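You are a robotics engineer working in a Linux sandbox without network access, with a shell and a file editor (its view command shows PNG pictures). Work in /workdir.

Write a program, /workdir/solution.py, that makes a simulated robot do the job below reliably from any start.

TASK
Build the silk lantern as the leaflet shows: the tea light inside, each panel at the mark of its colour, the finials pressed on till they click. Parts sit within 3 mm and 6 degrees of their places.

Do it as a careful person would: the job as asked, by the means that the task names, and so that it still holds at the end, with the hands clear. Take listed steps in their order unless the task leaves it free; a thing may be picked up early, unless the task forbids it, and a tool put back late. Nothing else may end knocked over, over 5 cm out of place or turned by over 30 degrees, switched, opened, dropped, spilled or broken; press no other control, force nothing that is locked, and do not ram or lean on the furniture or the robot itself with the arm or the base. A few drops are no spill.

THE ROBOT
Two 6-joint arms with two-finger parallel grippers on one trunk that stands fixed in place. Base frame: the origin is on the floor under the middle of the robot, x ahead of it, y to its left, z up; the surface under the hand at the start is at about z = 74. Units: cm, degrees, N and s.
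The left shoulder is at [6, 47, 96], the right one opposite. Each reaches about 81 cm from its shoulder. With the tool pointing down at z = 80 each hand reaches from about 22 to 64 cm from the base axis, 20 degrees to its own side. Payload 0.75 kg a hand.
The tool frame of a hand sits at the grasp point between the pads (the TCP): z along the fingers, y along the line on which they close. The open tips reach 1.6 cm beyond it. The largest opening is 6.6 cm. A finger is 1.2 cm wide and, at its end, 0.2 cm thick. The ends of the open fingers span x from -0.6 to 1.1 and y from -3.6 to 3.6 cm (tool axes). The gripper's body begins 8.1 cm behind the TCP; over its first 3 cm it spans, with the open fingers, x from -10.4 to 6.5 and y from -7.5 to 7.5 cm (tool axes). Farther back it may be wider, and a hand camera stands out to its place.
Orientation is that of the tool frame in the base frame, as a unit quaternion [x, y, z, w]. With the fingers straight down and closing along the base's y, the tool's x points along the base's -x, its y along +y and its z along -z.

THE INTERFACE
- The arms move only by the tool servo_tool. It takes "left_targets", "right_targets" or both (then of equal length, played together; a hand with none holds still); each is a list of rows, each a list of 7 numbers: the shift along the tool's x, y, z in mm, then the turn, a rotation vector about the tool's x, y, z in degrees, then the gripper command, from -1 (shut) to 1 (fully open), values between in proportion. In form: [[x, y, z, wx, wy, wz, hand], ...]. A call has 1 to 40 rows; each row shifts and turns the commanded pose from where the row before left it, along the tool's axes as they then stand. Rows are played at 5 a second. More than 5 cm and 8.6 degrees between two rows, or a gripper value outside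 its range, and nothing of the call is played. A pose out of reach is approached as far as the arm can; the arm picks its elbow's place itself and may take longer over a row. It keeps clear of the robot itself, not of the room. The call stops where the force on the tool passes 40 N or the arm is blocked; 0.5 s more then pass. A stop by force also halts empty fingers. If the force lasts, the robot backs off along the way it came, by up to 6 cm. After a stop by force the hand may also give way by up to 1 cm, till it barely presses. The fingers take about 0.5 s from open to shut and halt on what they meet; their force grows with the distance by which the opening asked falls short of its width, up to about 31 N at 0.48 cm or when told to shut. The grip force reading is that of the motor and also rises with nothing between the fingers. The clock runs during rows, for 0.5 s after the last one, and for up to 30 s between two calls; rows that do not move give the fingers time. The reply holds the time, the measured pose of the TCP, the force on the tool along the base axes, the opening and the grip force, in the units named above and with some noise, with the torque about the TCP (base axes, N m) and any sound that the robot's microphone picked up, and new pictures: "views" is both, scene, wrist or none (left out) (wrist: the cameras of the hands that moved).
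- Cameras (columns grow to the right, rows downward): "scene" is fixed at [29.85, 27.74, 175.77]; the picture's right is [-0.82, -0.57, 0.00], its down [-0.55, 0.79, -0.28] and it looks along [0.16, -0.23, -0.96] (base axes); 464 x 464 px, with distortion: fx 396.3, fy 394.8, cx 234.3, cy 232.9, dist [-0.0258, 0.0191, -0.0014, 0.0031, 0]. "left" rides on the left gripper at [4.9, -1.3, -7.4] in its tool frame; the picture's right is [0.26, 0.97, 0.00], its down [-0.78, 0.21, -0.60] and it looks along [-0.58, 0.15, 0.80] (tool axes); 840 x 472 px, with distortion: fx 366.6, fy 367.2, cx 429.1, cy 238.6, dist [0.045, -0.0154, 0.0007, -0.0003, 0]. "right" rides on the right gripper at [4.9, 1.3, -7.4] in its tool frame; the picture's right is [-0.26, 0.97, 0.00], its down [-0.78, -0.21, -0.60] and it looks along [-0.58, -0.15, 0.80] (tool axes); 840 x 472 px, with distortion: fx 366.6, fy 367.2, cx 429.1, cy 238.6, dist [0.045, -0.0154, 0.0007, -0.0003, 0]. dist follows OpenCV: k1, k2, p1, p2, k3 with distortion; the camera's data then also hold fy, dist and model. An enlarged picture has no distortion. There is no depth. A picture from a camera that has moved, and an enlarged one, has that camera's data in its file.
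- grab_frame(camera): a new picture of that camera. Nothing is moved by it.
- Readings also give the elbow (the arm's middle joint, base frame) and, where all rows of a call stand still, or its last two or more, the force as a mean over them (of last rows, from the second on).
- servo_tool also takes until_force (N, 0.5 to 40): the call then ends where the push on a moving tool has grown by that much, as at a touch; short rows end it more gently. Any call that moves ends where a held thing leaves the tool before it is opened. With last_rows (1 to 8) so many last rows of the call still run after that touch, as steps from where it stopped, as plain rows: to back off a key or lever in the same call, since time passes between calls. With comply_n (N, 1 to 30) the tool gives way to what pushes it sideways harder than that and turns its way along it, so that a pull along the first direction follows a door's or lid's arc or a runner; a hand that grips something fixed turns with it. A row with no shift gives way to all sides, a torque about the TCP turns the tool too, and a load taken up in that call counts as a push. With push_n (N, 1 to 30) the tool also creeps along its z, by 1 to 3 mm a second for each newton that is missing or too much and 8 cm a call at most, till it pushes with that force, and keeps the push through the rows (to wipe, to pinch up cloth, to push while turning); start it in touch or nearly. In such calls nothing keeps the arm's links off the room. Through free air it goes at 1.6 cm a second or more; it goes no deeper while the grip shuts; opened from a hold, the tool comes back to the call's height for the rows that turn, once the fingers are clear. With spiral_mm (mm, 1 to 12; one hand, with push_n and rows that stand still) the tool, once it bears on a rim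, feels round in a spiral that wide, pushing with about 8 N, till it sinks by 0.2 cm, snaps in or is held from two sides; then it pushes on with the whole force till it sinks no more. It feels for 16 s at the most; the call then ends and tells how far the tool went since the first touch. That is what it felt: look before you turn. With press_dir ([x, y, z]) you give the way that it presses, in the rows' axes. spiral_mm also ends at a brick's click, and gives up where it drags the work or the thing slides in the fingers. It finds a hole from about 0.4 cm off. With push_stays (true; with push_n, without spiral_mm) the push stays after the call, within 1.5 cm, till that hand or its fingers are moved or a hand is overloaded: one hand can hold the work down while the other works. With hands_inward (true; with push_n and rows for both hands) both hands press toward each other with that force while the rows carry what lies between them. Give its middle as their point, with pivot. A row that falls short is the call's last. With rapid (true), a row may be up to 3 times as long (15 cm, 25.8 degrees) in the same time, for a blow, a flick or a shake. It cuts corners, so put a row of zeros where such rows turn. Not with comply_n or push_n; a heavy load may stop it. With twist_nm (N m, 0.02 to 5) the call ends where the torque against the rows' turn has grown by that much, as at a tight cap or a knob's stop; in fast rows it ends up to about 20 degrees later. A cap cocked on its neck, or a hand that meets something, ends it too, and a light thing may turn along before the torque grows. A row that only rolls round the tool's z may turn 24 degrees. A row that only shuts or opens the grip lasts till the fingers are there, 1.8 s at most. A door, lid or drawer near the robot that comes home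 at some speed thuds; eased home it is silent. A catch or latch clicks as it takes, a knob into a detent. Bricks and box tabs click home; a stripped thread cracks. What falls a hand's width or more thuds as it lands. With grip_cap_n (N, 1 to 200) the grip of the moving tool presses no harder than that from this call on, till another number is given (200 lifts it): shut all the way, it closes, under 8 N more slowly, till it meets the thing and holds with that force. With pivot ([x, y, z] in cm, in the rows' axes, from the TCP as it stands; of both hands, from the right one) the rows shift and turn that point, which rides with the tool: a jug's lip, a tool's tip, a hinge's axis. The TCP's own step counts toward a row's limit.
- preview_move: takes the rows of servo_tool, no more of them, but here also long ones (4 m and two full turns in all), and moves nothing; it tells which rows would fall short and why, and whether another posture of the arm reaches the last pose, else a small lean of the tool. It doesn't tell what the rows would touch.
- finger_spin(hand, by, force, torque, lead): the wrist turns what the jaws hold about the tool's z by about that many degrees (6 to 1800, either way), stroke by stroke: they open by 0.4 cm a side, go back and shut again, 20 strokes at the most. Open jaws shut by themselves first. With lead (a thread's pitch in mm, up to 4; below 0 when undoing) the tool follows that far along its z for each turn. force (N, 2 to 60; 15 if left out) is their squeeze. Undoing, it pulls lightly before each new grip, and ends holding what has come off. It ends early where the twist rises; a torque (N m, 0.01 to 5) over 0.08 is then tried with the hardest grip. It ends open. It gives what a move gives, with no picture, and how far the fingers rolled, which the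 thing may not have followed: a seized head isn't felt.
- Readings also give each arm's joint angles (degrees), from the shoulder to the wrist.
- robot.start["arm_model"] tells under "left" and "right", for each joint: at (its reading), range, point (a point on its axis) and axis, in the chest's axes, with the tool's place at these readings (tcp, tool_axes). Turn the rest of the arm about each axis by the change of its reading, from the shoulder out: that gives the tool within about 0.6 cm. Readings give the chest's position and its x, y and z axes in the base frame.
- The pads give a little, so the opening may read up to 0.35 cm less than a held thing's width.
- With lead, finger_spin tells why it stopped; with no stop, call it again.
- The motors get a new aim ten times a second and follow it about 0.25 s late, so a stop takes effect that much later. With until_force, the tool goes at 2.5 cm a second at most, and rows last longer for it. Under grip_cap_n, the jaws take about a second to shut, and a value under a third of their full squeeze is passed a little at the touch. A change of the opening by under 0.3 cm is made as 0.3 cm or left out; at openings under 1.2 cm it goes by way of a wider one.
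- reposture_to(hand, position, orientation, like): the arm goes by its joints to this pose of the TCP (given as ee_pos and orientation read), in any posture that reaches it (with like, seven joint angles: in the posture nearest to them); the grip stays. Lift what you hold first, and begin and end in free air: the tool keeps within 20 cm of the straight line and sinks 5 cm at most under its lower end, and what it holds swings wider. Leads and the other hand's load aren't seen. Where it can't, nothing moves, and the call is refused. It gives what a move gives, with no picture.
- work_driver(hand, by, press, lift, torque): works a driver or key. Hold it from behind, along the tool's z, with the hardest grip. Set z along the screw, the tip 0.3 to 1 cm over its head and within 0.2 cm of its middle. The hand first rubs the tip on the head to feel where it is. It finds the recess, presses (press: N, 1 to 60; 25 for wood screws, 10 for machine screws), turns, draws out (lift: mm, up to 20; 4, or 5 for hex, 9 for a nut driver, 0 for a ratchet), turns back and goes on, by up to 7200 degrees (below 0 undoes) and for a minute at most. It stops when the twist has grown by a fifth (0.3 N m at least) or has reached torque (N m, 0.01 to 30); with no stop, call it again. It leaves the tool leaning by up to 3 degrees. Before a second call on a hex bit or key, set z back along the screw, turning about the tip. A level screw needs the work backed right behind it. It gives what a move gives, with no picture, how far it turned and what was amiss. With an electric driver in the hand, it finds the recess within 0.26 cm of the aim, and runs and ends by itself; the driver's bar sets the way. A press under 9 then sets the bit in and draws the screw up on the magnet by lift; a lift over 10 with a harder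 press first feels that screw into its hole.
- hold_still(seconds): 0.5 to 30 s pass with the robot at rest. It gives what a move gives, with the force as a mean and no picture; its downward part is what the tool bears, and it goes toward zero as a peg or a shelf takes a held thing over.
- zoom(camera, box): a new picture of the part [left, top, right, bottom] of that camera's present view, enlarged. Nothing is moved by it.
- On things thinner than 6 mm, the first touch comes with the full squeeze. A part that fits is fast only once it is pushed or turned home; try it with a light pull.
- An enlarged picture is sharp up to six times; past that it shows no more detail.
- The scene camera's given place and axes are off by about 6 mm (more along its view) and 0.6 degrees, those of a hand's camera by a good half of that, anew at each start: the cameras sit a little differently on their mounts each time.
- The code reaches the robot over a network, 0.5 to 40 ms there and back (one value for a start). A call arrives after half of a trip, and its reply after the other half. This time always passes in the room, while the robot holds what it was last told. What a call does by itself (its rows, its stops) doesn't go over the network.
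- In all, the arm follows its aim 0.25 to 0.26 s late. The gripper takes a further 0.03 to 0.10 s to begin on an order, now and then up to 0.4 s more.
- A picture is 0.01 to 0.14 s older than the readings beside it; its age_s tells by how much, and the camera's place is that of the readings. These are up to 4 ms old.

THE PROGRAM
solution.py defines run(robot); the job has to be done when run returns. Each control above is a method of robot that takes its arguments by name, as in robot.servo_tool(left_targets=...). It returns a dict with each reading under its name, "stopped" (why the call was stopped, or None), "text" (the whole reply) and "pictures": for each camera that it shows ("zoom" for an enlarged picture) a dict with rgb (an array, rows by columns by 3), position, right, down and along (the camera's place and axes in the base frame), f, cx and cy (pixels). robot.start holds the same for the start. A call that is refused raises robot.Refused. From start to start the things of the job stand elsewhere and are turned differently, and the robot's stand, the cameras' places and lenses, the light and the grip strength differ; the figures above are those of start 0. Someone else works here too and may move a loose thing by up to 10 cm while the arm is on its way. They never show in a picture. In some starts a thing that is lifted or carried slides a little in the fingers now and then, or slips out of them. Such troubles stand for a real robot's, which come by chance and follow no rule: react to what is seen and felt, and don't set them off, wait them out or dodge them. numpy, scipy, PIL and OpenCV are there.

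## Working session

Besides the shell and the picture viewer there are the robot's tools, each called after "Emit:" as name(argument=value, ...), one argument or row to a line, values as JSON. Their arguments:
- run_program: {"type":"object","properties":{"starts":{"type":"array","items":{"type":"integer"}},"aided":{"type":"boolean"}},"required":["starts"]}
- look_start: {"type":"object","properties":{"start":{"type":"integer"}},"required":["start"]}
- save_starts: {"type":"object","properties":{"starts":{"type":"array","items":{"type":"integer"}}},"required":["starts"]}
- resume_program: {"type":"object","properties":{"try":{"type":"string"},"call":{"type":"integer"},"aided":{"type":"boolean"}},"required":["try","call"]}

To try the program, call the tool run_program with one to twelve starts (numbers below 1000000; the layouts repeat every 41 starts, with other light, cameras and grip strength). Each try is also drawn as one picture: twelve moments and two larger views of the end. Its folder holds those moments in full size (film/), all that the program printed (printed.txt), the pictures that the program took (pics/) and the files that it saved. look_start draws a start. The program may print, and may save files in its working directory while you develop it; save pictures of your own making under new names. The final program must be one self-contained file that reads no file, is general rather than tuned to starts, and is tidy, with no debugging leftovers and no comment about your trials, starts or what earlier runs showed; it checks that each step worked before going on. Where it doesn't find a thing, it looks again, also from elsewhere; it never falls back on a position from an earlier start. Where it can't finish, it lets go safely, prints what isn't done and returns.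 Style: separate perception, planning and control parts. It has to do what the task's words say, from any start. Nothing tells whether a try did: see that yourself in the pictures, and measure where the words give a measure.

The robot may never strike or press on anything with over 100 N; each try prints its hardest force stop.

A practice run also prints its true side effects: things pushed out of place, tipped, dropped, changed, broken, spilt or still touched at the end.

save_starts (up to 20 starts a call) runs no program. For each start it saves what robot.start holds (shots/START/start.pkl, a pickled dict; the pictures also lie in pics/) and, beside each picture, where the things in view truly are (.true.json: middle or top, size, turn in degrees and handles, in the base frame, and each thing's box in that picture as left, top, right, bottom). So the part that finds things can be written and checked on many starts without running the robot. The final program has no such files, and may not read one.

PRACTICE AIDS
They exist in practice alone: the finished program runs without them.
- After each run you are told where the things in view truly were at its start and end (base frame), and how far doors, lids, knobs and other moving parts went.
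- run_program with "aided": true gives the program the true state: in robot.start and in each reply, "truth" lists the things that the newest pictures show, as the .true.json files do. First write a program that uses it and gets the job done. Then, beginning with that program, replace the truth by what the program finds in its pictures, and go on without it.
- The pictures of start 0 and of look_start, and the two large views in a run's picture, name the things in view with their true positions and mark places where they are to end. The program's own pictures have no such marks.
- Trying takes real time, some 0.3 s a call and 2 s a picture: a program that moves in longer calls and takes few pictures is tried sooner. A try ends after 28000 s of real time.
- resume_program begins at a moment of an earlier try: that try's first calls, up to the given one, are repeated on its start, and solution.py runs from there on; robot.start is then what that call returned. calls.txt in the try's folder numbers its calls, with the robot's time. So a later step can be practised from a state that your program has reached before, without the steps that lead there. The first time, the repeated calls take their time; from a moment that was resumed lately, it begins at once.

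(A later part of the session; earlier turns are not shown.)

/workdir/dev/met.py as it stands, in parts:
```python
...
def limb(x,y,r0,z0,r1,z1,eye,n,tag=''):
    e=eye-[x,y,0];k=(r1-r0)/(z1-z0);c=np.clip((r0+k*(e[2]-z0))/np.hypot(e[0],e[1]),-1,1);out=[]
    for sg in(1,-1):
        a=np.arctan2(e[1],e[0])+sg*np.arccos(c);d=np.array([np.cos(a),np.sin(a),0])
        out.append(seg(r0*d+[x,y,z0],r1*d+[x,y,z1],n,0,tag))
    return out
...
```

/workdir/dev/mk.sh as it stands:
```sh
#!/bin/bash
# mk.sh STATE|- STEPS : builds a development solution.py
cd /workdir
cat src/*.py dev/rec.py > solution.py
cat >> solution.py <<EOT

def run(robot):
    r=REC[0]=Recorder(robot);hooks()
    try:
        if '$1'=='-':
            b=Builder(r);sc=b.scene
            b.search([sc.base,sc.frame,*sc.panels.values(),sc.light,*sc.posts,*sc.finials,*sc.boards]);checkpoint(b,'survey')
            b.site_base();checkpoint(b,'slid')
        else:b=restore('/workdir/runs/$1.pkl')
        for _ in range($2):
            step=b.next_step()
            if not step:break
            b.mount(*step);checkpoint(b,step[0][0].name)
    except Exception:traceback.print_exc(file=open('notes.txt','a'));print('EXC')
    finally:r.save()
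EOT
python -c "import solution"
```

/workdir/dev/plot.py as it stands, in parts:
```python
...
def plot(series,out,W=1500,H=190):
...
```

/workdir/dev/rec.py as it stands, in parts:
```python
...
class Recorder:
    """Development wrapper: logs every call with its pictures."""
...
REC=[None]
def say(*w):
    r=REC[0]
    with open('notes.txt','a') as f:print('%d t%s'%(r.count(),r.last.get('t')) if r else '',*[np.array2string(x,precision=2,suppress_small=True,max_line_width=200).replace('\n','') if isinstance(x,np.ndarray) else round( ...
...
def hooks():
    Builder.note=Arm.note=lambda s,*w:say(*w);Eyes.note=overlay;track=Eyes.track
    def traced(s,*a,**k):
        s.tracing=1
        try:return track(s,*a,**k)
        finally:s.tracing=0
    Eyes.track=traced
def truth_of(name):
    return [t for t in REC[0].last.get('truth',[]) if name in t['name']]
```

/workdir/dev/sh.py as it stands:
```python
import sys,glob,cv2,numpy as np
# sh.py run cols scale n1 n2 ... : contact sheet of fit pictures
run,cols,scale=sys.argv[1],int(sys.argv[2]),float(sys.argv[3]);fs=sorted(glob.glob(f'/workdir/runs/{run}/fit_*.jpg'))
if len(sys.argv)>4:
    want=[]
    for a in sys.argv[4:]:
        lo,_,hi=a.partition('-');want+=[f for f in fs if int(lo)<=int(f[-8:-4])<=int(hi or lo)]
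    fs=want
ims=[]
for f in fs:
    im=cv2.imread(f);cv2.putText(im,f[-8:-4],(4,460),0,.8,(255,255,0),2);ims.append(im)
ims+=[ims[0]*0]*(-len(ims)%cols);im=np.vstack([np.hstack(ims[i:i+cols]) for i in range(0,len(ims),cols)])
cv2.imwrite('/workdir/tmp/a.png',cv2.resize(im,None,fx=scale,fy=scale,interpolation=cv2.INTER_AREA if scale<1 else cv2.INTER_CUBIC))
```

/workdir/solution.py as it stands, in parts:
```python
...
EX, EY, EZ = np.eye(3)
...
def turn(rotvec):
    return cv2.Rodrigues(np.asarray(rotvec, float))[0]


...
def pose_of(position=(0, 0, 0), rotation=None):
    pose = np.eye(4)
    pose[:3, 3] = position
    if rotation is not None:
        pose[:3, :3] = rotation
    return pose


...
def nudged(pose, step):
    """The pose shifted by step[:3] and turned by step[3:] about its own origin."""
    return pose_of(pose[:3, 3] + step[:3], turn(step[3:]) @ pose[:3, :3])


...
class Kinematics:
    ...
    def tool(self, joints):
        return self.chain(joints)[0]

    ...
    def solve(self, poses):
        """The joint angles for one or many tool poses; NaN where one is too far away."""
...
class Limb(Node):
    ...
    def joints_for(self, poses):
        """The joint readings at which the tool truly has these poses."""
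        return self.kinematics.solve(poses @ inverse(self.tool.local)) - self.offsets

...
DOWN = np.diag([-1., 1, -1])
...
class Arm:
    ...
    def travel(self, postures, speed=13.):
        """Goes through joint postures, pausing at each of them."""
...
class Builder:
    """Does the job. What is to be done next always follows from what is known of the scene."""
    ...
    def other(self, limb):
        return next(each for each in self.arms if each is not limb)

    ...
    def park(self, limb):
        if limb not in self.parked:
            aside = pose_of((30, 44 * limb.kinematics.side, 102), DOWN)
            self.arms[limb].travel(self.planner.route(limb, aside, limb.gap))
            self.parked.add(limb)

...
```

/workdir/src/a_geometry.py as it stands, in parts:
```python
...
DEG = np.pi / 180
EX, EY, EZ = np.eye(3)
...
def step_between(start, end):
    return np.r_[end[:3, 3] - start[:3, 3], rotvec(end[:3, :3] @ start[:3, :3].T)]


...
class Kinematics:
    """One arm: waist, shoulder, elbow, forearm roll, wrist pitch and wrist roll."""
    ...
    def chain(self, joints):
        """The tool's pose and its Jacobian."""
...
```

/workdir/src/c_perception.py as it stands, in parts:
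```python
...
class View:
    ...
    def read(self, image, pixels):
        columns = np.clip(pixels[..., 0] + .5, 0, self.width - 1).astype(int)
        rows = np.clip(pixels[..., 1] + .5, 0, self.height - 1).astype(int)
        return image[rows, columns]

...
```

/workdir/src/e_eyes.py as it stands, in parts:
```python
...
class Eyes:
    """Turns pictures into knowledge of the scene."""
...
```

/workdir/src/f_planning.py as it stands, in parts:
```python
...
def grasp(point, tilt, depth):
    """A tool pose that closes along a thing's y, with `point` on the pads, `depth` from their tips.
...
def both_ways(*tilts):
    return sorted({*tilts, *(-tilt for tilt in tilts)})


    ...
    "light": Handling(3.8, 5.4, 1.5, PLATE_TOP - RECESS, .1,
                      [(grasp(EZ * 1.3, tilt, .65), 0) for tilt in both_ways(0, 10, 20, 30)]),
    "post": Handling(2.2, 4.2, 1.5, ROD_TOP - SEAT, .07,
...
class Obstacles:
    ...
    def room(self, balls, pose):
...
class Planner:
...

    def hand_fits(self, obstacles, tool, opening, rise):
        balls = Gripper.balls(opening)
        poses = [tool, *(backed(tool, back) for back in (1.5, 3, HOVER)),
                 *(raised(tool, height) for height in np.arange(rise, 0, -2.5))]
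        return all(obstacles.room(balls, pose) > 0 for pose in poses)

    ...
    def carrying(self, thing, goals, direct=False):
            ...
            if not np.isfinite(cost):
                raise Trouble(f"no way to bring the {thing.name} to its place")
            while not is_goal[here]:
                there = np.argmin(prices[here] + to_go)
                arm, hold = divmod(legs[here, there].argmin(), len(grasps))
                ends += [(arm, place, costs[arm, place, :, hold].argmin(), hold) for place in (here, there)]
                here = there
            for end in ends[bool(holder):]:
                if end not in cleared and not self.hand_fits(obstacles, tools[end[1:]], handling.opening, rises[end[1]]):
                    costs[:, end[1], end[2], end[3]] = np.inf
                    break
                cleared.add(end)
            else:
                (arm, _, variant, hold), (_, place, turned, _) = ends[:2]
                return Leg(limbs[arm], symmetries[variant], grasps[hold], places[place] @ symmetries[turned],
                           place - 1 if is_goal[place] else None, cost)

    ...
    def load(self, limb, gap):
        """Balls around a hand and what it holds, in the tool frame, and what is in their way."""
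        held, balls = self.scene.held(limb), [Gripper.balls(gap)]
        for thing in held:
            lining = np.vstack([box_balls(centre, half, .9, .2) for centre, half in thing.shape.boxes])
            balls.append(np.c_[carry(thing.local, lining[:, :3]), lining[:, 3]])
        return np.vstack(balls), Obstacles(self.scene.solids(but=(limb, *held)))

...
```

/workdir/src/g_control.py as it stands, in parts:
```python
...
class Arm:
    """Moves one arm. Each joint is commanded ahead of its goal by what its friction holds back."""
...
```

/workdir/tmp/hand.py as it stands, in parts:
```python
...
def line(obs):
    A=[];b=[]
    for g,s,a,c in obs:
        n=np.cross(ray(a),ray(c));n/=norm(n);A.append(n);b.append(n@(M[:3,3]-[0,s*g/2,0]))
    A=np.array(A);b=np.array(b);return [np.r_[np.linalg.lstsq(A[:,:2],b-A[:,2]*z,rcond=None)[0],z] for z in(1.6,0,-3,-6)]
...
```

View /workdir/runs/016_start0/film.png

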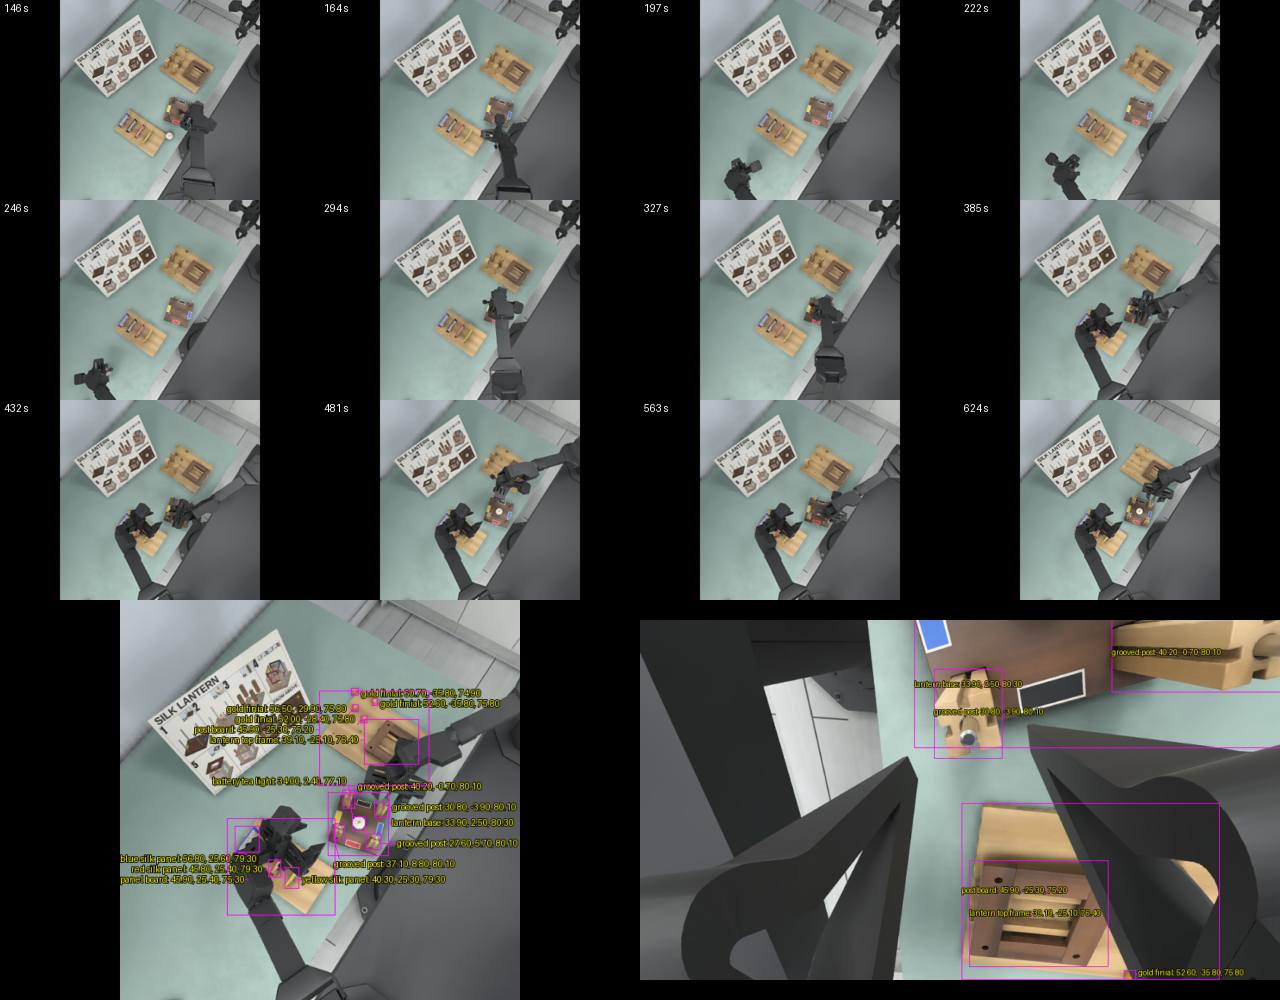

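```bash
cd /workdir && awk '$1>=137 && $1<=222' runs/016_start0/notes.txt | grep -v settle | cut -c1-150; python dev/sh.py 016_start0 2 0.8 140 145 165 173
```

```text
138 t297.5   fit base m 0.88 seen 2357 like 0.79 sur 0 [ 0.3  0.1 -0.2  0.1 -0.1 -0.1]
138 t297.5   fit tea light m 0.82 seen 411 like 0.62 sur 3 [-1.7  0.1  0.5  0.3  0.3  0.1]
140 t300.1   fit base m 0.87 seen 2655 like 0.72 sur 1 [-0.   0.1  0.2 -0.   0.   0. ]
140 t300.1   fit tea light m 0.86 seen 415 like 0.62 sur 0 [-0.   0.  -0.   0.   0.  -0.1]
142 t303.2 thread [ 1.1 -1.2 -1.2 -0.2 -0.4 -0.2] [-4.4  4.8  5.2]
145 t306.6   fit base m 0.87 seen 2602 like 0.78 sur 0 [-0.1  0.5 -0.1 -0.   0.   0.1]
145 t306.6   fit tea light m 0.87 seen 419 like 0.64 sur 0 [-0.   0.  -0.   0.1 -0.  -0. ]
147 t310.3 thread [ 1.4 -2.3 -0.4 -0.5 -0.4  0.1] [-3.7  4.9  8.7]
150 t313.7   fit base m 0.88 seen 2643 like 0.78 sur 0 [-0.1 -0.1  0.  -0.1  0.   0. ]
150 t313.7   fit tea light m 0.86 seen 419 like 0.63 sur 0 [0. 0. 0. 0. 0. 0.]
152 t317.3 thread [ 1.3 -1.  -1.4 -0.2  0.   0. ] [-4.2  6.5  6.1]
155 t320.7   fit base m 0.87 seen 2618 like 0.78 sur 0 [ 0.2  0.1 -0.1 -0.  -0.1 -0.1]
155 t320.7   fit tea light m 0.85 seen 419 like 0.63 sur 0 [-0.   0.  -0.   0.2 -0.  -0.2]
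157 t324.4 thread [ 0.7 -1.5 -1.2  0.1 -0.1  0.1] [-4.3  8.3  5.8]
160 t327.8   fit base m 0.88 seen 2613 like 0.78 sur 0 [-0.   0.1  0.3 -0.  -0.   0.1]
160 t327.8   fit tea light m 0.87 seen 414 like 0.64 sur 0 [ 0.  -0.  -0.  -0.1 -0.2  0.2]
162 t331.4 thread [ 1.  -1.8 -0.9 -0.2 -0.1 -0.1] [ 0.6 -1.   2.8]
165 t334.8   fit base m 0.87 seen 2600 like 0.78 sur 0 [-0.2  0.1 -0.2 -0.  -0.  -0.1]
165 t334.8   fit tea light m 0.88 seen 414 like 0.64 sur 0 [ 0.  -0.   0.  -0.   0.  -0.1]
169 t340.0 thread [ 0.4 -0.6 -3.6  0.1  0.1  0.2] [-1.  -0.3  2.6]
170 t341.1 seated [ 0.3 -0.6  0.1 -0.   0.   0.1] [-2.   2.3  7.6]
173 t344.6   fit base m 0.86 seen 2697 like 0.80 sur 1 [-0.1  0.6 -0.2  0.   0.   0. ]
173 t344.6   fit tea light m 0.93 seen 342 like 0.91 sur 2 [ 0.  -0.7 -0.3  0.  -0.2 -0. ]
173 t344.6 truth [([34.0, 2.6, 77.1], -3.0, 0)]
173 t344.6 result tea light [0.65 0.09]
173 t344.6 CHECKPOINT tea light
173 t344.6 PLAN post [ 50.36 -24.28  79.42] right tilt 30.0 [0.63 0.   8.7 ] 0 3.13
176 t353.9   fit post m 0.81 seen 752 like 0.77 sur 7 [-1.1  0.1 -1.6 -0.5 -0.1 -0.1]
176 t353.9 drift [-0.01  0.01 -0.03] [-0. -0. -0.]
178 t356.4   fit post m 0.80 seen 611 like 0.84 sur 1 [-0.  -0.5 -0.3 -0.1 -0.   0.1]
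178 t356.4 drift [-0.01  0.01 -0.03] [-0. -0. -0.]
179 t357.9 close [-3.8 -1.7 -9.8 -0.2  0.7 -0.1]
180 t358.9 close [-1.7  1.7 -1.4  0.2 -0.5 -0.3]
181 t359.9 close [ 0.4 -1.1 -0.7  0.3 -0.9 -0.4]
182 t361.1 gap 2.11
182 t361.1 held [-1.2  1.1  0.1 -1.2  0.4 -0.1]
183 t362.6 watch [40.57 15.88 95.2 ] [-0.33 -0.71 -0.62]
188 t385.7   fit base m 0.83 seen 1113 like 0.83 sur 17 [-0.4  4.2  2.6  0.5  0.1 -0.2]
188 t385.7   fit post m 0.77 seen 480 like 0.89 sur 7 [-0.1 -0.9  2.3 -0.9 -0.2 -0.3]
190 t388.1   fit base m 0.81 seen 1201 like 0.75 sur 2 [-0.2 -1.5 -0.3 -0.1 -0.1  0.1]
190 t388.1   fit post m 0.93 seen 1179 like 0.92 sur 10 [-0.2 -2.4 -0.1 -0.8 -0.3  0.1]
191 t389.4   fit base m 0.83 seen 1098 like 0.83 sur 3 [-0.2 -0.5  0.3  0.  -0.  -0.1]
191 t389.4   fit post m 0.78 seen 480 like 0.89 sur 1 [-0.   0.2  0.1  0.1  0.  -0.1]
204 t404.7 thread [ 2.8 -2.2  0.4 -0.3 -0.7  0.2] [ 2.3  7.2 12.1]
207 t408.1   fit base m 0.80 seen 1149 like 0.73 sur 0 [-0.3  0.  -0.1 -0.   0.  -0. ]
207 t408.1   fit post m 0.93 seen 1193 like 0.89 sur 4 [-3.4 -2.1 -0.9 -0.9  2.3  0.4]
208 t409.4   fit base m 0.82 seen 1057 like 0.83 sur 4 [-0.3  0.7  0.8  0.2  0.1 -0.1]
208 t409.4   fit post m 0.79 seen 492 like 0.90 sur 4 [ 0.9  0.9 -0.2  0.6 -0.5  0.2]
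215 t418.1 thread [ 2.3  2.   0.2  0.6 -0.3 -0.3] [-0.4  3.   6.4]
218 t421.5   fit base m 0.81 seen 1097 like 0.72 sur 0 [ 0.3  0.2 -0.  -0.  -0.  -0. ]
218 t421.5   fit post m 0.94 seen 1222 like 0.92 sur 1 [-0.  -0.6 -0.8 -0.   0.1  0. ]
219 t422.9   fit base m 0.84 seen 967 like 0.85 sur 1 [-0.2  0.   0.5  0.1  0.  -0. ]
219 t422.9   fit post m 0.75 seen 492 like 0.90 sur 3 [ 0.9  0.7 -0.2  0.5 -0.6  0.2]
222 t427.2 thread [ 0.  -0.9 -7.  -0.1  0.2 -0.2] [-0.2 -0.8  2.1]
```

View /workdir/tmp/a.png

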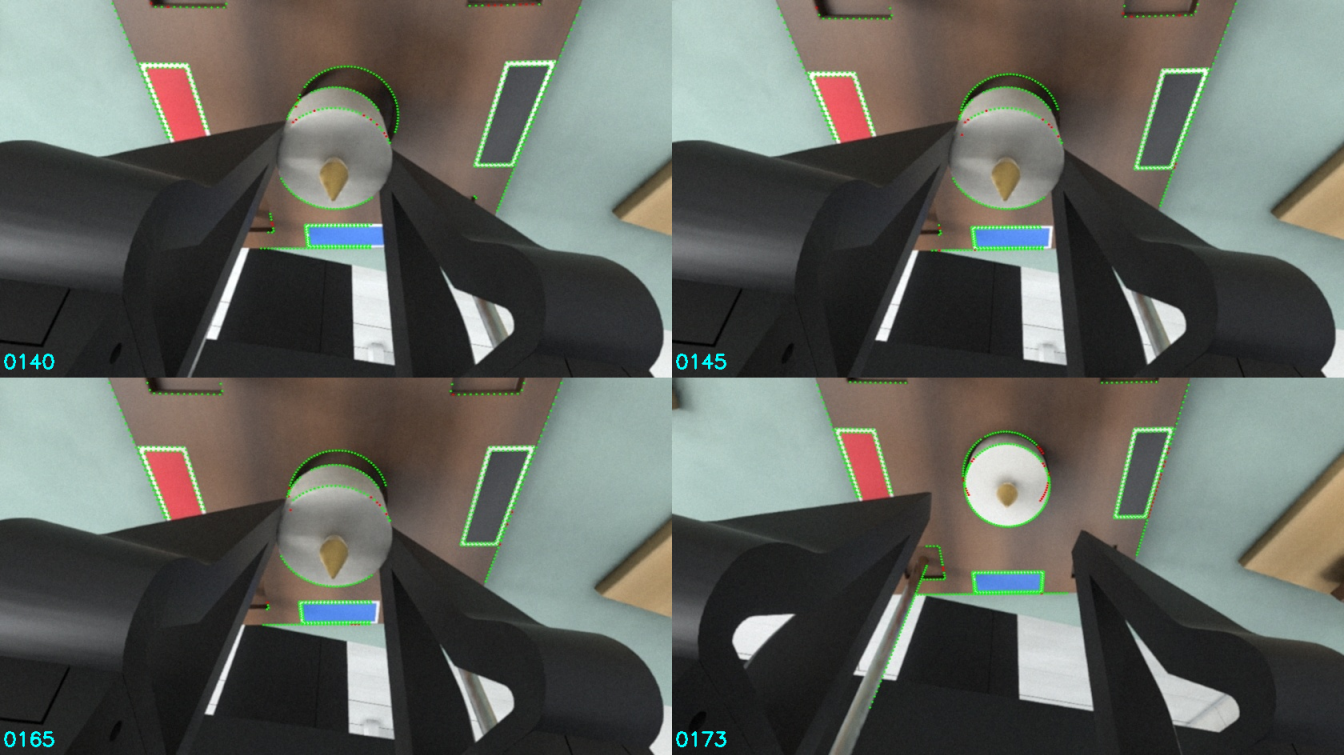

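```bash
cd /workdir && python - <<'EOF'
p='src/f_planning.py';s=open(p).read()
s=s.replace("[(grasp(EZ * 1.3, tilt, .65), 0) for tilt in both_ways(0, 10, 20, 30)]","[(grasp(EZ * 1.4, tilt, .55), 0) for tilt in both_ways(0, 10, 20, 30)]")
s=s.replace('''    def hand_fits(self, obstacles, tool, opening, rise):''','''    def hand_fits(self, obstacles, tool, opening, rise, least=0.):''')
s=s.replace("return all(obstacles.room(balls, pose) > 0 for pose in poses)","return all(obstacles.room(balls, pose) > least for pose in poses)")
s=s.replace('''                if end not in cleared and not self.hand_fits(obstacles, tools[end[1:]], handling.opening, rises[end[1]]):''','''                if end not in cleared and not self.hand_fits(obstacles, tools[end[1:]], handling.opening, rises[end[1]],
                                                             -.3 if holder and end[3] == len(grasps) - 1 else 0):''')
open(p,'w').write(s)
p='dev/rec.py';s=open(p).read()
s=s.replace("    Eyes.track=traced\n","""    Eyes.track=traced
    play=Arm.play
    def played(s,commands,**o):
        c,j=s.command,s.limb.joints;r=play(s,commands,**o)
        if 0<np.abs(s.command-c).max()<3*DEG:say('  J',len(commands),'cmd',(s.command-c)/DEG,'got',(s.limb.joints-j)/DEG,'lag',(s.command-s.limb.joints)/DEG)
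        return r
    Arm.play=played
""")
open(p,'w').write(s)
EOF
dev/mk.sh 016_start0/state_312 4
```

```text
(no output)
```

Emit:
resume_program(
  try="016_start0",
  call=312,
  aided=true,
)

```text
start 0: the program ran to its end; ended at 654 s after 13 calls; force stops 0; side effects: panel yellow is still touched; picture: runs/017_start0/film.png
truly, at the start (base frame, cm): lantern base middle [47.6, -0.8, 80.3], turned -178.0 degrees; grooved post middle [50.7, -18.0, 79.5], turned -92.0 degrees; grooved post middle [57.2, -18.2, 79.5], turned -92.0 degrees; grooved post middle [50.5, -24.0, 79.5], turned -92.0 degrees; grooved post middle [57.0, -24.2, 79.5], turned -92.0 degrees; battery tea light middle [30.7, 17.6, 76.4], turned 99.0 degrees; red silk panel middle [45.8, 25.4, 79.3], turned -89.0 degrees; blue silk panel middle [56.8, 25.6, 79.3], turned -89.0 degrees; black silk panel middle [51.3, 25.5, 79.3], turned -89.0 degrees; yellow silk panel middle [40.3, 25.3, 79.3], turned -89.0 degrees; lantern top frame middle [39.1, -25.1, 76.4], turned -92.0 degrees; gold finial middle [52.0, -28.4, 75.8], turned 79.0 degrees; gold finial middle [56.6, -29.9, 75.8], turned 88.0 degrees; gold finial middle [52.6, -35.8, 75.8], turned -164.0 degrees; gold finial middle [60.7, -35.8, 74.9], turned -90.0 degrees; post board middle [45.9, -25.3, 75.2], turned -92.0 degrees
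truly, at the end (base frame, cm): lantern base middle [32.3, 3.7, 80.3], turned -177.0 degrees; grooved post middle [46.7, -0.8, 75.1], turned -35.0 degrees; grooved post middle [29.6, -8.8, 75.1], turned -11.0 degrees; grooved post middle [37.0, 9.0, 80.1], turned -177.0 degrees; grooved post middle [27.6, 5.5, 80.5], turned -74.0 degrees; battery tea light middle [32.3, 3.8, 77.1], turned -16.0 degrees; red silk panel middle [45.8, 25.4, 79.3], turned -89.0 degrees; blue silk panel middle [56.8, 25.6, 79.3], turned -89.0 degrees; black silk panel middle [51.3, 25.5, 79.3], turned -89.0 degrees; yellow silk panel middle [37.8, 4.4, 92.0], turned -73.0 degrees; lantern top frame middle [39.1, -25.1, 76.4], turned -92.0 degrees; gold finial middle [52.0, -28.4, 75.8], turned 79.0 degrees; post board middle [45.9, -25.3, 75.2], turned -92.0 degrees; panel board middle [45.9, 25.4, 75.3], turned -89.0 degrees; lantern leaflet middle [80.3, -2.4, 87.3], turned -103.0 degrees
EXC
calls 325 pictures 3 t 653.5 real 33 s, in calls 30 s
```

```bash
cd /workdir && cat runs/017_start0/notes.txt | cut -c1-170; ls runs/017_start0 runs/016_start0 | head -40; head -5 runs/017_start0/calls.txt | cut -c1-200; sed -n '45,52p;200,206p;310,314p' runs/016_start0/calls.txt | cut -c1-120;  sed -n '45,52p;200,206p;310,314p' runs/017_start0/calls.txt | cut -c1-120
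```

```text
312 t624.8 PLAN yellow panel [40.42 25.1  79.36] left tilt -0.0 [-1.7   0.    9.15] 0 0.04
315 t631.2   fit yellow panel m 0.61 seen 867 like 0.92 sur 7 [ 0.8 -0.5 -0.3  0.1 -0.7 -0.1]
315 t631.2 drift [-0.01 -0.01 -0.02] [ 0.  -0.2 -0. ]
317 t634.2   fit yellow panel m 0.69 seen 835 like 0.88 sur 40 [ 1.8 -1.5 -0.6 -0.2 -1.1  0. ]
317 t634.2 drift [-0.01 -0.11 -0.04] [-0.  -1.3  0.1]
318 t635.9 close [-0.1 -0.8 -8.4  0.  -0.1  0.1]
319 t636.8   J 2 cmd [-0.15  0.96  0.44  0.15 -1.45 -0.33] got [-0.23  1.18  0.37  0.17 -1.55 -0.44] lag [-0.34 -0.   -0.32 -0.16 -0.04 -0.37]
319 t636.8 close [ 0.1  0.6  1.2 -0.  -0.  -0. ]
320 t638.0 gap 0.2
320 t638.0 held [ 0.5  0.2 -2.1  0.2 -0.1 -0. ]
321 t639.7 watch [44.64 -5.45 88.72] [-0.51  0.84 -0.19]
325 t653.5   fit base m 0.23 seen 1392 like 0.55 sur 5 [-1.6  1.5 -0.6  0.1 -0.  -0.3]
325 t653.5   fit post m 0.81 seen 369 like 0.68 sur 936 [ -0.4   0.1  -0.9  -0.4  -0.4 -14.6]
325 t653.5   fit yellow panel m 0.57 seen 403 like 0.69 sur 2 [ 1.7 -1.2  1.7 -1.4 -1.   1. ]
Traceback (most recent call last):
  File "solution.py", line 2113, in run
    b.mount(*step);checkpoint(b,step[0][0].name)
    ~~~~~~~^^^^^^^
  File "solution.py", line 2014, in mount
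    return self.put_in(thing, leg.limb, inverse(scene.base.pose()) @ leg.target)
           ~~~~~~~~~~~^^^^^^^^^^^^^^^^^^^^^^^^^^^^^^^^^^^^^^^^^^^^^^^^^^^^^^^^^^
  File "solution.py", line 1972, in put_in
    self.thread(thing, limb, seat)
    ~~~~~~~~~~~^^^^^^^^^^^^^^^^^^^
  File "solution.py", line 1955, in thread
    self.look(limb, base, *self.neighbours(thing, seat), thing)
    ~~~~~~~~~^^^^^^^^^^^^^^^^^^^^^^^^^^^^^^^^^^^^^^^^^^^^^^^^^^
  File "solution.py", line 1784, in look
    raise Trouble(f"the {thing.name} is not where it was")
<run_path>.Trouble: the base is not where it was
runs/016_start0:
calls.txt
film
film.png
fit_0050.jpg
fit_0052.jpg
fit_0058.jpg
fit_0066.jpg
fit_0068.jpg
fit_0074.jpg
fit_0082.jpg
fit_0084.jpg
fit_0090.jpg
fit_0097.jpg
fit_0099.jpg
fit_0106.jpg
fit_0113.jpg
fit_0115.jpg
fit_0122.jpg
fit_0129.jpg
fit_0131.jpg
fit_0138.jpg
fit_0140.jpg
fit_0145.jpg
fit_0150.jpg
fit_0155.jpg
fit_0160.jpg
fit_0165.jpg
fit_0173.jpg
fit_0176.jpg
fit_0178.jpg
fit_0188.jpg
fit_0190.jpg
fit_0191.jpg
fit_0207.jpg
fit_0208.jpg
fit_0218.jpg
fit_0219.jpg
fit_0227.jpg
fit_0231.jpg
1 1.9 s reposture_to
2 2.6 s reposture_to
3 3.5 s servo_tool
4 8.1 s servo_tool
5 13.0 s servo_tool
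45 144.0 s servo_tool
46 145.5 s servo_tool
47 146.3 s servo_tool
48 147.8 s servo_tool
49 156.0 s servo_tool
50 156.8 s servo_tool
51 158.6 s servo_tool
52 159.4 s servo_tool
200 399.1 s servo_tool
201 400.5 s servo_tool
202 401.6 s servo_tool
203 402.5 s servo_tool
204 404.7 s servo_tool
205 406.2 s servo_tool
206 407.4 s servo_tool
310 622.0 s servo_tool
311 623.6 s servo_tool
312 624.3 s servo_tool
45 144.0 s servo_tool
46 145.5 s servo_tool
47 146.3 s servo_tool
48 147.8 s servo_tool
49 156.0 s servo_tool
50 156.8 s servo_tool
51 158.6 s servo_tool
52 159.4 s servo_tool
200 399.3 s servo_tool
201 400.7 s servo_tool
202 401.8 s servo_tool
203 402.7 s servo_tool
204 404.9 s servo_tool
205 406.4 s servo_tool
206 407.6 s servo_tool
310 622.5 s servo_tool
311 624.1 s servo_tool
312 624.8 s servo_tool
313 626.2 s servo_tool
314 630.5 s servo_tool
```

View /workdir/runs/017_start0/film.png

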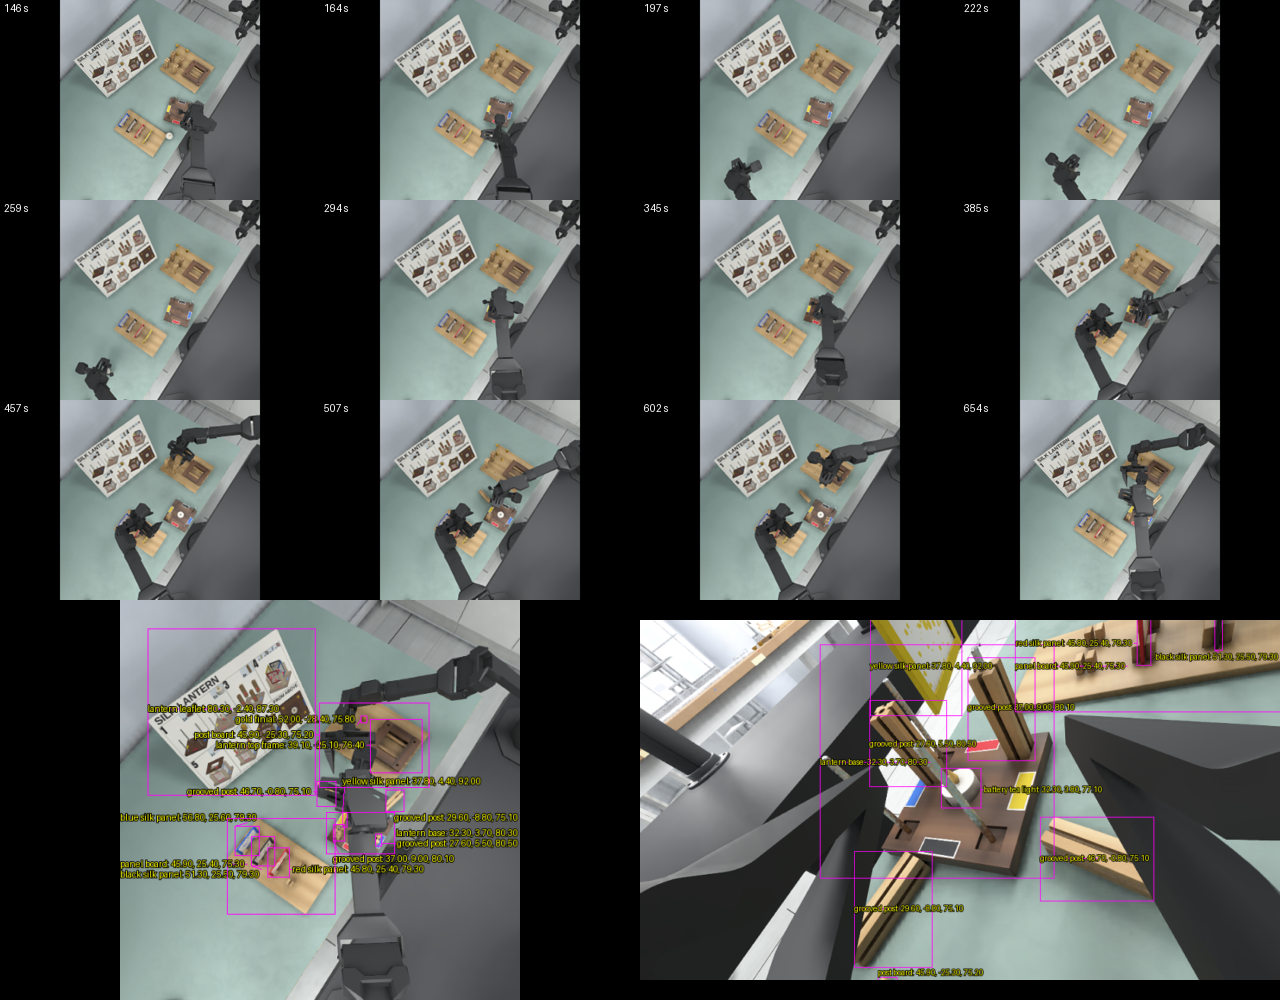

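```bash
cd /workdir && paste runs/016_start0/calls.txt runs/017_start0/calls.txt | awk '{d=$6-$2; if (d-p>0.05||p-d>0.05) print; p=d}' | head -40; cat runs/016_start0/printed.txt | head
```

```text
154 320.0 s servo_tool	154 320.2 s servo_tool
172 343.8 s servo_tool	172 344.1 s servo_tool
179 357.9 s servo_tool	179 358.1 s servo_tool
182 361.1 s servo_tool	182 361.2 s servo_tool
191 389.4 s servo_tool	191 389.6 s servo_tool
192 390.8 s servo_tool	192 390.9 s servo_tool
193 391.7 s servo_tool	193 391.9 s servo_tool
210 411.8 s servo_tool	210 412.1 s servo_tool
219 422.9 s servo_tool	219 423.1 s servo_tool
220 424.2 s servo_tool	220 424.6 s servo_tool
221 425.2 s servo_tool	221 425.5 s servo_tool
222 427.2 s servo_tool	222 427.4 s servo_tool
236 463.0 s servo_tool	236 463.3 s servo_tool
256 505.4 s servo_tool	256 505.6 s servo_tool
257 506.5 s servo_tool	257 506.8 s servo_tool
270 541.4 s servo_tool	270 541.8 s servo_tool
272 544.0 s servo_tool	272 544.5 s servo_tool
273 544.8 s servo_tool	273 545.2 s servo_tool
282 555.0 s servo_tool	282 555.5 s servo_tool
283 561.8 s servo_tool	283 562.2 s servo_tool
290 582.5 s servo_tool	290 583.0 s servo_tool
291 583.3 s servo_tool	291 583.7 s servo_tool
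295 588.3 s servo_tool	295 588.8 s servo_tool
	313 626.2 s servo_tool
	314 630.5 s servo_tool
	315 631.2 s servo_tool
	316 633.4 s servo_tool
	317 634.2 s servo_tool
	318 635.9 s servo_tool
	319 636.8 s servo_tool
	320 638.0 s servo_tool
	321 639.7 s servo_tool
	322 640.9 s servo_tool
	323 647.3 s servo_tool
	324 652.8 s servo_tool
	325 653.5 s servo_tool
calls 312 pictures 53 t 624.3 real 478 s, in calls 441 s
```

```bash
cd /workdir && cat src/*.py dev/rec.py > solution.py && cat >> solution.py <<'EOF'

def run(robot):
    r=REC[0]=Recorder(robot);b=Builder(r);limb=b.scene.limbs['right'];arm=b.arms[limb];out=[]
    b.park(b.other(limb))
    goal=pose_of((40,-3,97),turn(EZ*.9)@turn(EY*-10*DEG)@DOWN)
    arm.travel([limb.joints_for(goal)])
    def step(tag,d,n=1):
        arm.play([arm.command+d*DEG*(k+1)/n for k in range(n)]);out.append((tag,arm.command.copy(),limb.joints.copy(),limb.force.copy()))
    z=np.zeros(6)
    for _ in range(8):step('zero',z)
    d=np.array([1,1,1,1,1,1.])
    for _ in range(36):step('up',.03*d)
    for _ in range(30):step('down',-.03*d*[1,3,1.5,1,1,1])
    for _ in range(12):step('down',-.03*d)
    step('rev',d*[.5,2.5,1,.5,.5,.5],5)
    for n in (1,4,10):
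        for _ in range(8):step('up%d'%n,.2*d,n)
    for _ in range(6):step('zero',z)
    pickle.dump(out,open('steps.pkl','wb'))
EOF
```

```text
(no output)
```

Emit:
run_program(
  starts=[0],
  aided=true,
)

```text
start 0: the program ran to its end; ended at 116 s after 121 calls; force stops 0; side effects: none; picture: runs/018_start0/film.png
truly, at the start (base frame, cm): lantern base middle [47.6, -0.8, 80.3], turned -178.0 degrees; grooved post middle [50.7, -18.0, 79.5], turned -92.0 degrees; grooved post middle [57.2, -18.2, 79.5], turned -92.0 degrees; grooved post middle [50.5, -24.0, 79.5], turned -92.0 degrees; grooved post middle [57.0, -24.2, 79.5], turned -92.0 degrees; battery tea light middle [30.7, 17.6, 76.4], turned 99.0 degrees; red silk panel middle [45.8, 25.4, 79.3], turned -89.0 degrees; blue silk panel middle [56.8, 25.6, 79.3], turned -89.0 degrees; black silk panel middle [51.3, 25.5, 79.3], turned -89.0 degrees; yellow silk panel middle [40.3, 25.3, 79.3], turned -89.0 degrees; lantern top frame middle [39.1, -25.1, 76.4], turned -92.0 degrees; gold finial middle [52.0, -28.4, 75.8], turned 79.0 degrees; gold finial middle [56.6, -29.9, 75.8], turned 88.0 degrees; gold finial middle [52.6, -35.8, 75.8], turned -164.0 degrees; gold finial middle [60.7, -35.8, 74.9], turned -90.0 degrees; post board middle [45.9, -25.3, 75.2], turned -92.0 degrees
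truly, at the end (base frame, cm): lantern base middle [47.6, -0.8, 80.3], turned -178.0 degrees; grooved post middle [50.7, -18.0, 79.5], turned -92.0 degrees; grooved post middle [57.2, -18.2, 79.5], turned -92.0 degrees; grooved post middle [50.5, -24.0, 79.5], turned -92.0 degrees; grooved post middle [57.0, -24.2, 79.5], turned -92.0 degrees; battery tea light middle [30.7, 17.6, 76.4], turned 99.0 degrees; red silk panel middle [45.8, 25.4, 79.3], turned -89.0 degrees; blue silk panel middle [56.8, 25.6, 79.3], turned -89.0 degrees; black silk panel middle [51.3, 25.5, 79.3], turned -89.0 degrees; yellow silk panel middle [40.3, 25.3, 79.3], turned -89.0 degrees; lantern top frame middle [39.1, -25.1, 76.4], turned -92.0 degrees; gold finial middle [56.6, -29.9, 75.8], turned 88.0 degrees; gold finial middle [52.6, -35.8, 75.8], turned -164.0 degrees; gold finial middle [60.7, -35.8, 74.9], turned -90.0 degrees; post board middle [45.9, -25.3, 75.2], turned -92.0 degrees; panel board middle [45.9, 25.4, 75.3], turned -89.0 degrees
```

```bash
cd /workdir && cat dev/plot.py; cat > tmp/t19.py <<'EOF'
import pickle,numpy as np,sys
sys.path.insert(0,'dev')
o=pickle.load(open('runs/018_start0/steps.pkl','rb'));D=np.pi/180
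C=np.array([x[1] for x in o])/D;J=np.array([x[2] for x in o])/D
import cv2
im=np.full((900,1300,3),255,np.uint8)
for j in range(6):
    x0,y0=(j%2)*650,(j//2)*300
    lag=C[:,j]-J[:,j];lo,hi=lag.min()-.05,lag.max()+.05
    P=lambda i,v:(int(x0+50+i*5),int(y0+280-(v-lo)/(hi-lo)*260))
    for v in np.arange(np.ceil(lo*10),hi*10,max(1,int((hi-lo)*1.2)))/10:
        cv2.line(im,P(0,v),P(118,v),(220,220,220));cv2.putText(im,'%.1f'%v,(x0+5,P(0,v)[1]),0,.4,(0,0,0))
    for i in range(1,len(o)):
        if o[i][0]!=o[i-1][0]:cv2.line(im,P(i-.5,lo),P(i-.5,hi),(0,180,0))
        cv2.line(im,P(i-1,lag[i-1]),P(i,lag[i]),(0,0,255));cv2.circle(im,P(i,lag[i]),2,(255,0,0),-1)
    cv2.putText(im,'J%d lag'%(j+1),(x0+300,y0+15),0,.5,(0,0,0))
cv2.imwrite('tmp/a.png',im)
EOF
python tmp/t19.py
```

```text
import numpy as np, cv2
def plot(series,out,W=1500,H=190):
    ims=[]
    for title,Y in series:
        Y=np.array(Y,float).reshape(len(Y),-1);im=np.full((H,W,3),255,np.uint8);lo,hi=np.nanmin(Y),np.nanmax(Y);hi+=1e-9
        y=lambda v:int(H-8-(v-lo)/(hi-lo)*(H-16))
        for k in range(0,len(Y),10):cv2.line(im,(int(k*W/len(Y)),0),(int(k*W/len(Y)),H),(235,235,235))
        cv2.line(im,(0,y(0)),(W,y(0)),(150,150,150))
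        for j in range(Y.shape[1]):
            c=[(0,0,220),(0,160,0),(220,0,0),(0,150,200),(200,0,200),(0,0,0)][j%6]
            cv2.polylines(im,[np.array([[int(i*W/len(Y)),y(v)] for i,v in enumerate(Y[:,j]) if v==v])],False,c,1,cv2.LINE_AA)
        cv2.putText(im,f'{title} [{lo:.2f},{hi:.2f}]',(5,14),0,.5,(0,0,0));cv2.line(im,(0,H-1),(W,H-1),(0,0,0));ims.append(im)
    cv2.imwrite(out,np.vstack(ims))
```

View /workdir/tmp/a.png

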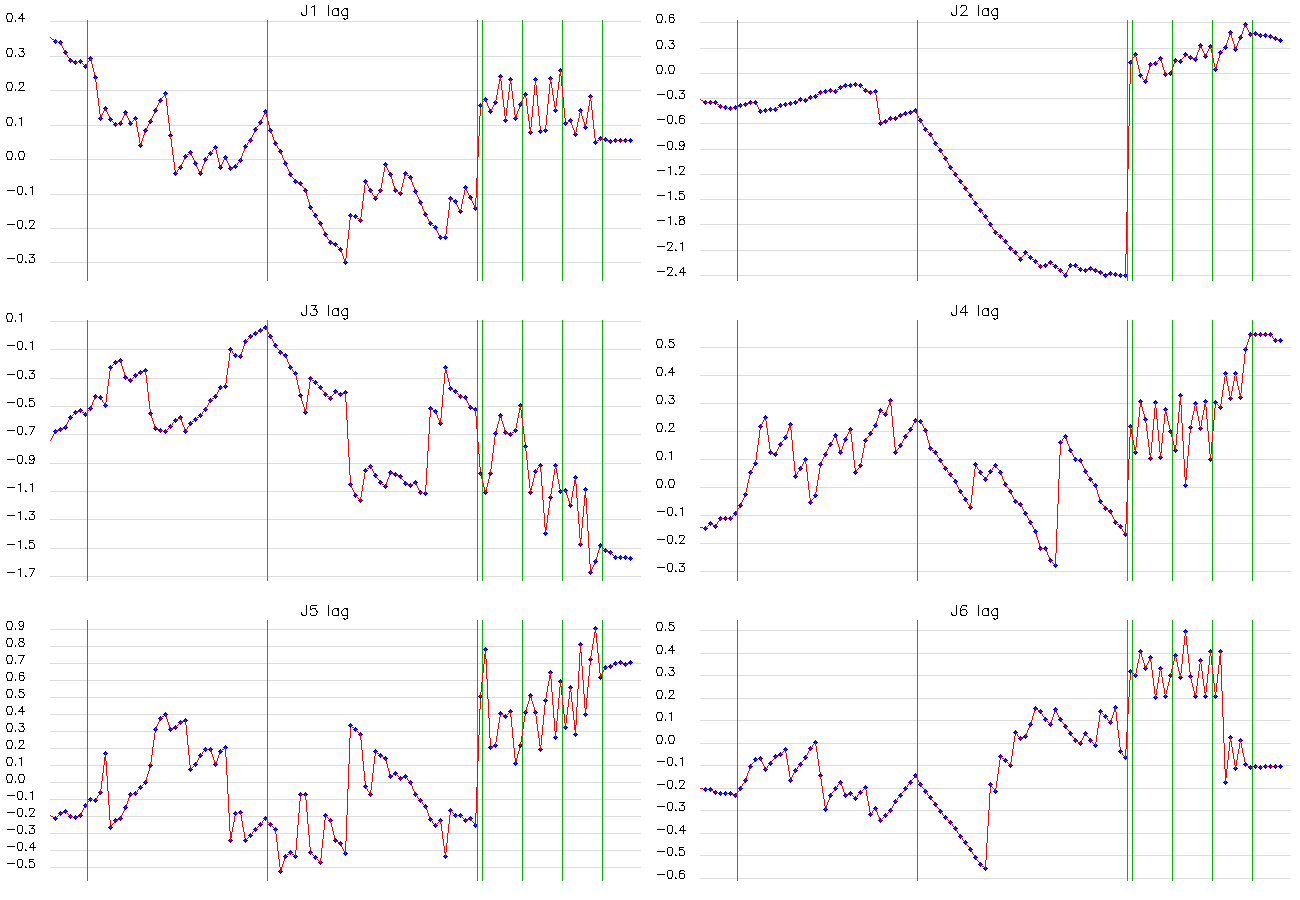

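```bash
cd /workdir && cat src/*.py dev/rec.py > solution.py && cat >> solution.py <<'EOF'

def run(robot):
    r=REC[0]=Recorder(robot);b=Builder(r);limb=b.scene.limbs['right'];arm=b.arms[limb];out=[];K=limb.kinematics
    b.park(b.other(limb))
    goal=pose_of((38,-5,97),turn(EZ*.9)@turn(EY*-10*DEG)@DOWN)
    arm.travel([limb.joints_for(goal)])
    def step(tag,d,n=1):
        P=K.tool(arm.command)
        rep=arm.play([K.solve(nudged(P,np.array(d)*[.1,.1,.1,DEG,DEG,DEG]*(k+1)/n)) for k in range(n)]);out.append((tag,arm.command.copy(),limb.joints.copy(),np.r_[limb.force,rep['right_torque']]))
    z=np.zeros(6)
    for _ in range(8):step('zero',z)
    for k,size in enumerate((.2,.2,-.3,.05,.05,.05)):
        for _ in range(40):step('axis%d'%k,np.eye(6)[k]*size)
    pickle.dump(out,open('steps.pkl','wb'))
EOF
```

```text
(no output)
```

Emit:
run_program(
  starts=[0],
  aided=true,
)

```text
start 0: the program ran to its end; ended at 193 s after 252 calls; force stops 0; side effects: none; picture: runs/019_start0/film.png
truly, at the start (base frame, cm): lantern base middle [47.6, -0.8, 80.3], turned -178.0 degrees; grooved post middle [50.7, -18.0, 79.5], turned -92.0 degrees; grooved post middle [57.2, -18.2, 79.5], turned -92.0 degrees; grooved post middle [50.5, -24.0, 79.5], turned -92.0 degrees; grooved post middle [57.0, -24.2, 79.5], turned -92.0 degrees; battery tea light middle [30.7, 17.6, 76.4], turned 99.0 degrees; red silk panel middle [45.8, 25.4, 79.3], turned -89.0 degrees; blue silk panel middle [56.8, 25.6, 79.3], turned -89.0 degrees; black silk panel middle [51.3, 25.5, 79.3], turned -89.0 degrees; yellow silk panel middle [40.3, 25.3, 79.3], turned -89.0 degrees; lantern top frame middle [39.1, -25.1, 76.4], turned -92.0 degrees; gold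 finial middle [52.0, -28.4, 75.8], turned 79.0 degrees; gold finial middle [56.6, -29.9, 75.8], turned 88.0 degrees; gold finial middle [52.6, -35.8, 75.8], turned -164.0 degrees; gold finial middle [60.7, -35.8, 74.9], turned -90.0 degrees; post board middle [45.9, -25.3, 75.2], turned -92.0 degrees
truly, at the end (base frame, cm): lantern base middle [47.6, -0.8, 80.3], turned -178.0 degrees; grooved post middle [50.7, -18.0, 79.5], turned -92.0 degrees; grooved post middle [57.2, -18.2, 79.5], turned -92.0 degrees; grooved post middle [50.5, -24.0, 79.5], turned -92.0 degrees; grooved post middle [57.0, -24.2, 79.5], turned -92.0 degrees; battery tea light middle [30.7, 17.6, 76.4], turned 99.0 degrees; red silk panel middle [45.8, 25.4, 79.3], turned -89.0 degrees; blue silk panel middle [56.8, 25.6, 79.3], turned -89.0 degrees; black silk panel middle [51.3, 25.5, 79.3], turned -89.0 degrees; yellow silk panel middle [40.3, 25.3, 79.3], turned -89.0 degrees; lantern top frame middle [39.1, -25.1, 76.4], turned -92.0 degrees; gold finial middle [56.6, -29.9, 75.8], turned 88.0 degrees; gold finial middle [52.6, -35.8, 75.8], turned -164.0 degrees; gold finial middle [60.7, -35.8, 74.9], turned -90.0 degrees; post board middle [45.9, -25.3, 75.2], turned -92.0 degrees; panel board middle [45.9, 25.4, 75.3], turned -89.0 degrees
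```

```bash
cd /workdir && cat > tmp/t19.py <<'EOF'
exec(open('dev/dv.py').read());exec(open('dev/plot.py').read())
o=pickle.load(open('runs/019_start0/steps.pkl','rb'));K=Kinematics('right')
C=np.array([x[1] for x in o]);J=np.array([x[2] for x in o]);W=np.array([x[3] for x in o])
T=np.array([K.chain(j)[1].T@(w*[.01,.01,.01,1,1,1]) for j,w in zip(J,W)])
E=np.array([step_between(K.tool(C[0]),K.tool(j)) for j in J]);L=np.array([step_between(K.tool(j),K.tool(c)) for j,c in zip(J,C)])
plot([('pos mm',E[:,:3]*10),('pos lag mm',L[:,:3]*10),('rot lag',L[:,3:]/DEG),('lag J123',(C-J)[:,:3]/DEG),('torque 123',T[:,:3]),('lag J456',(C-J)[:,3:]/DEG),('torque 456',T[:,3:])],'tmp/a.png',H=170)
print(J[0]/DEG)
EOF
python tmp/t19.py
```

```text
[52.691 28.489 67.44  -0.309 74.444  1.424]
```

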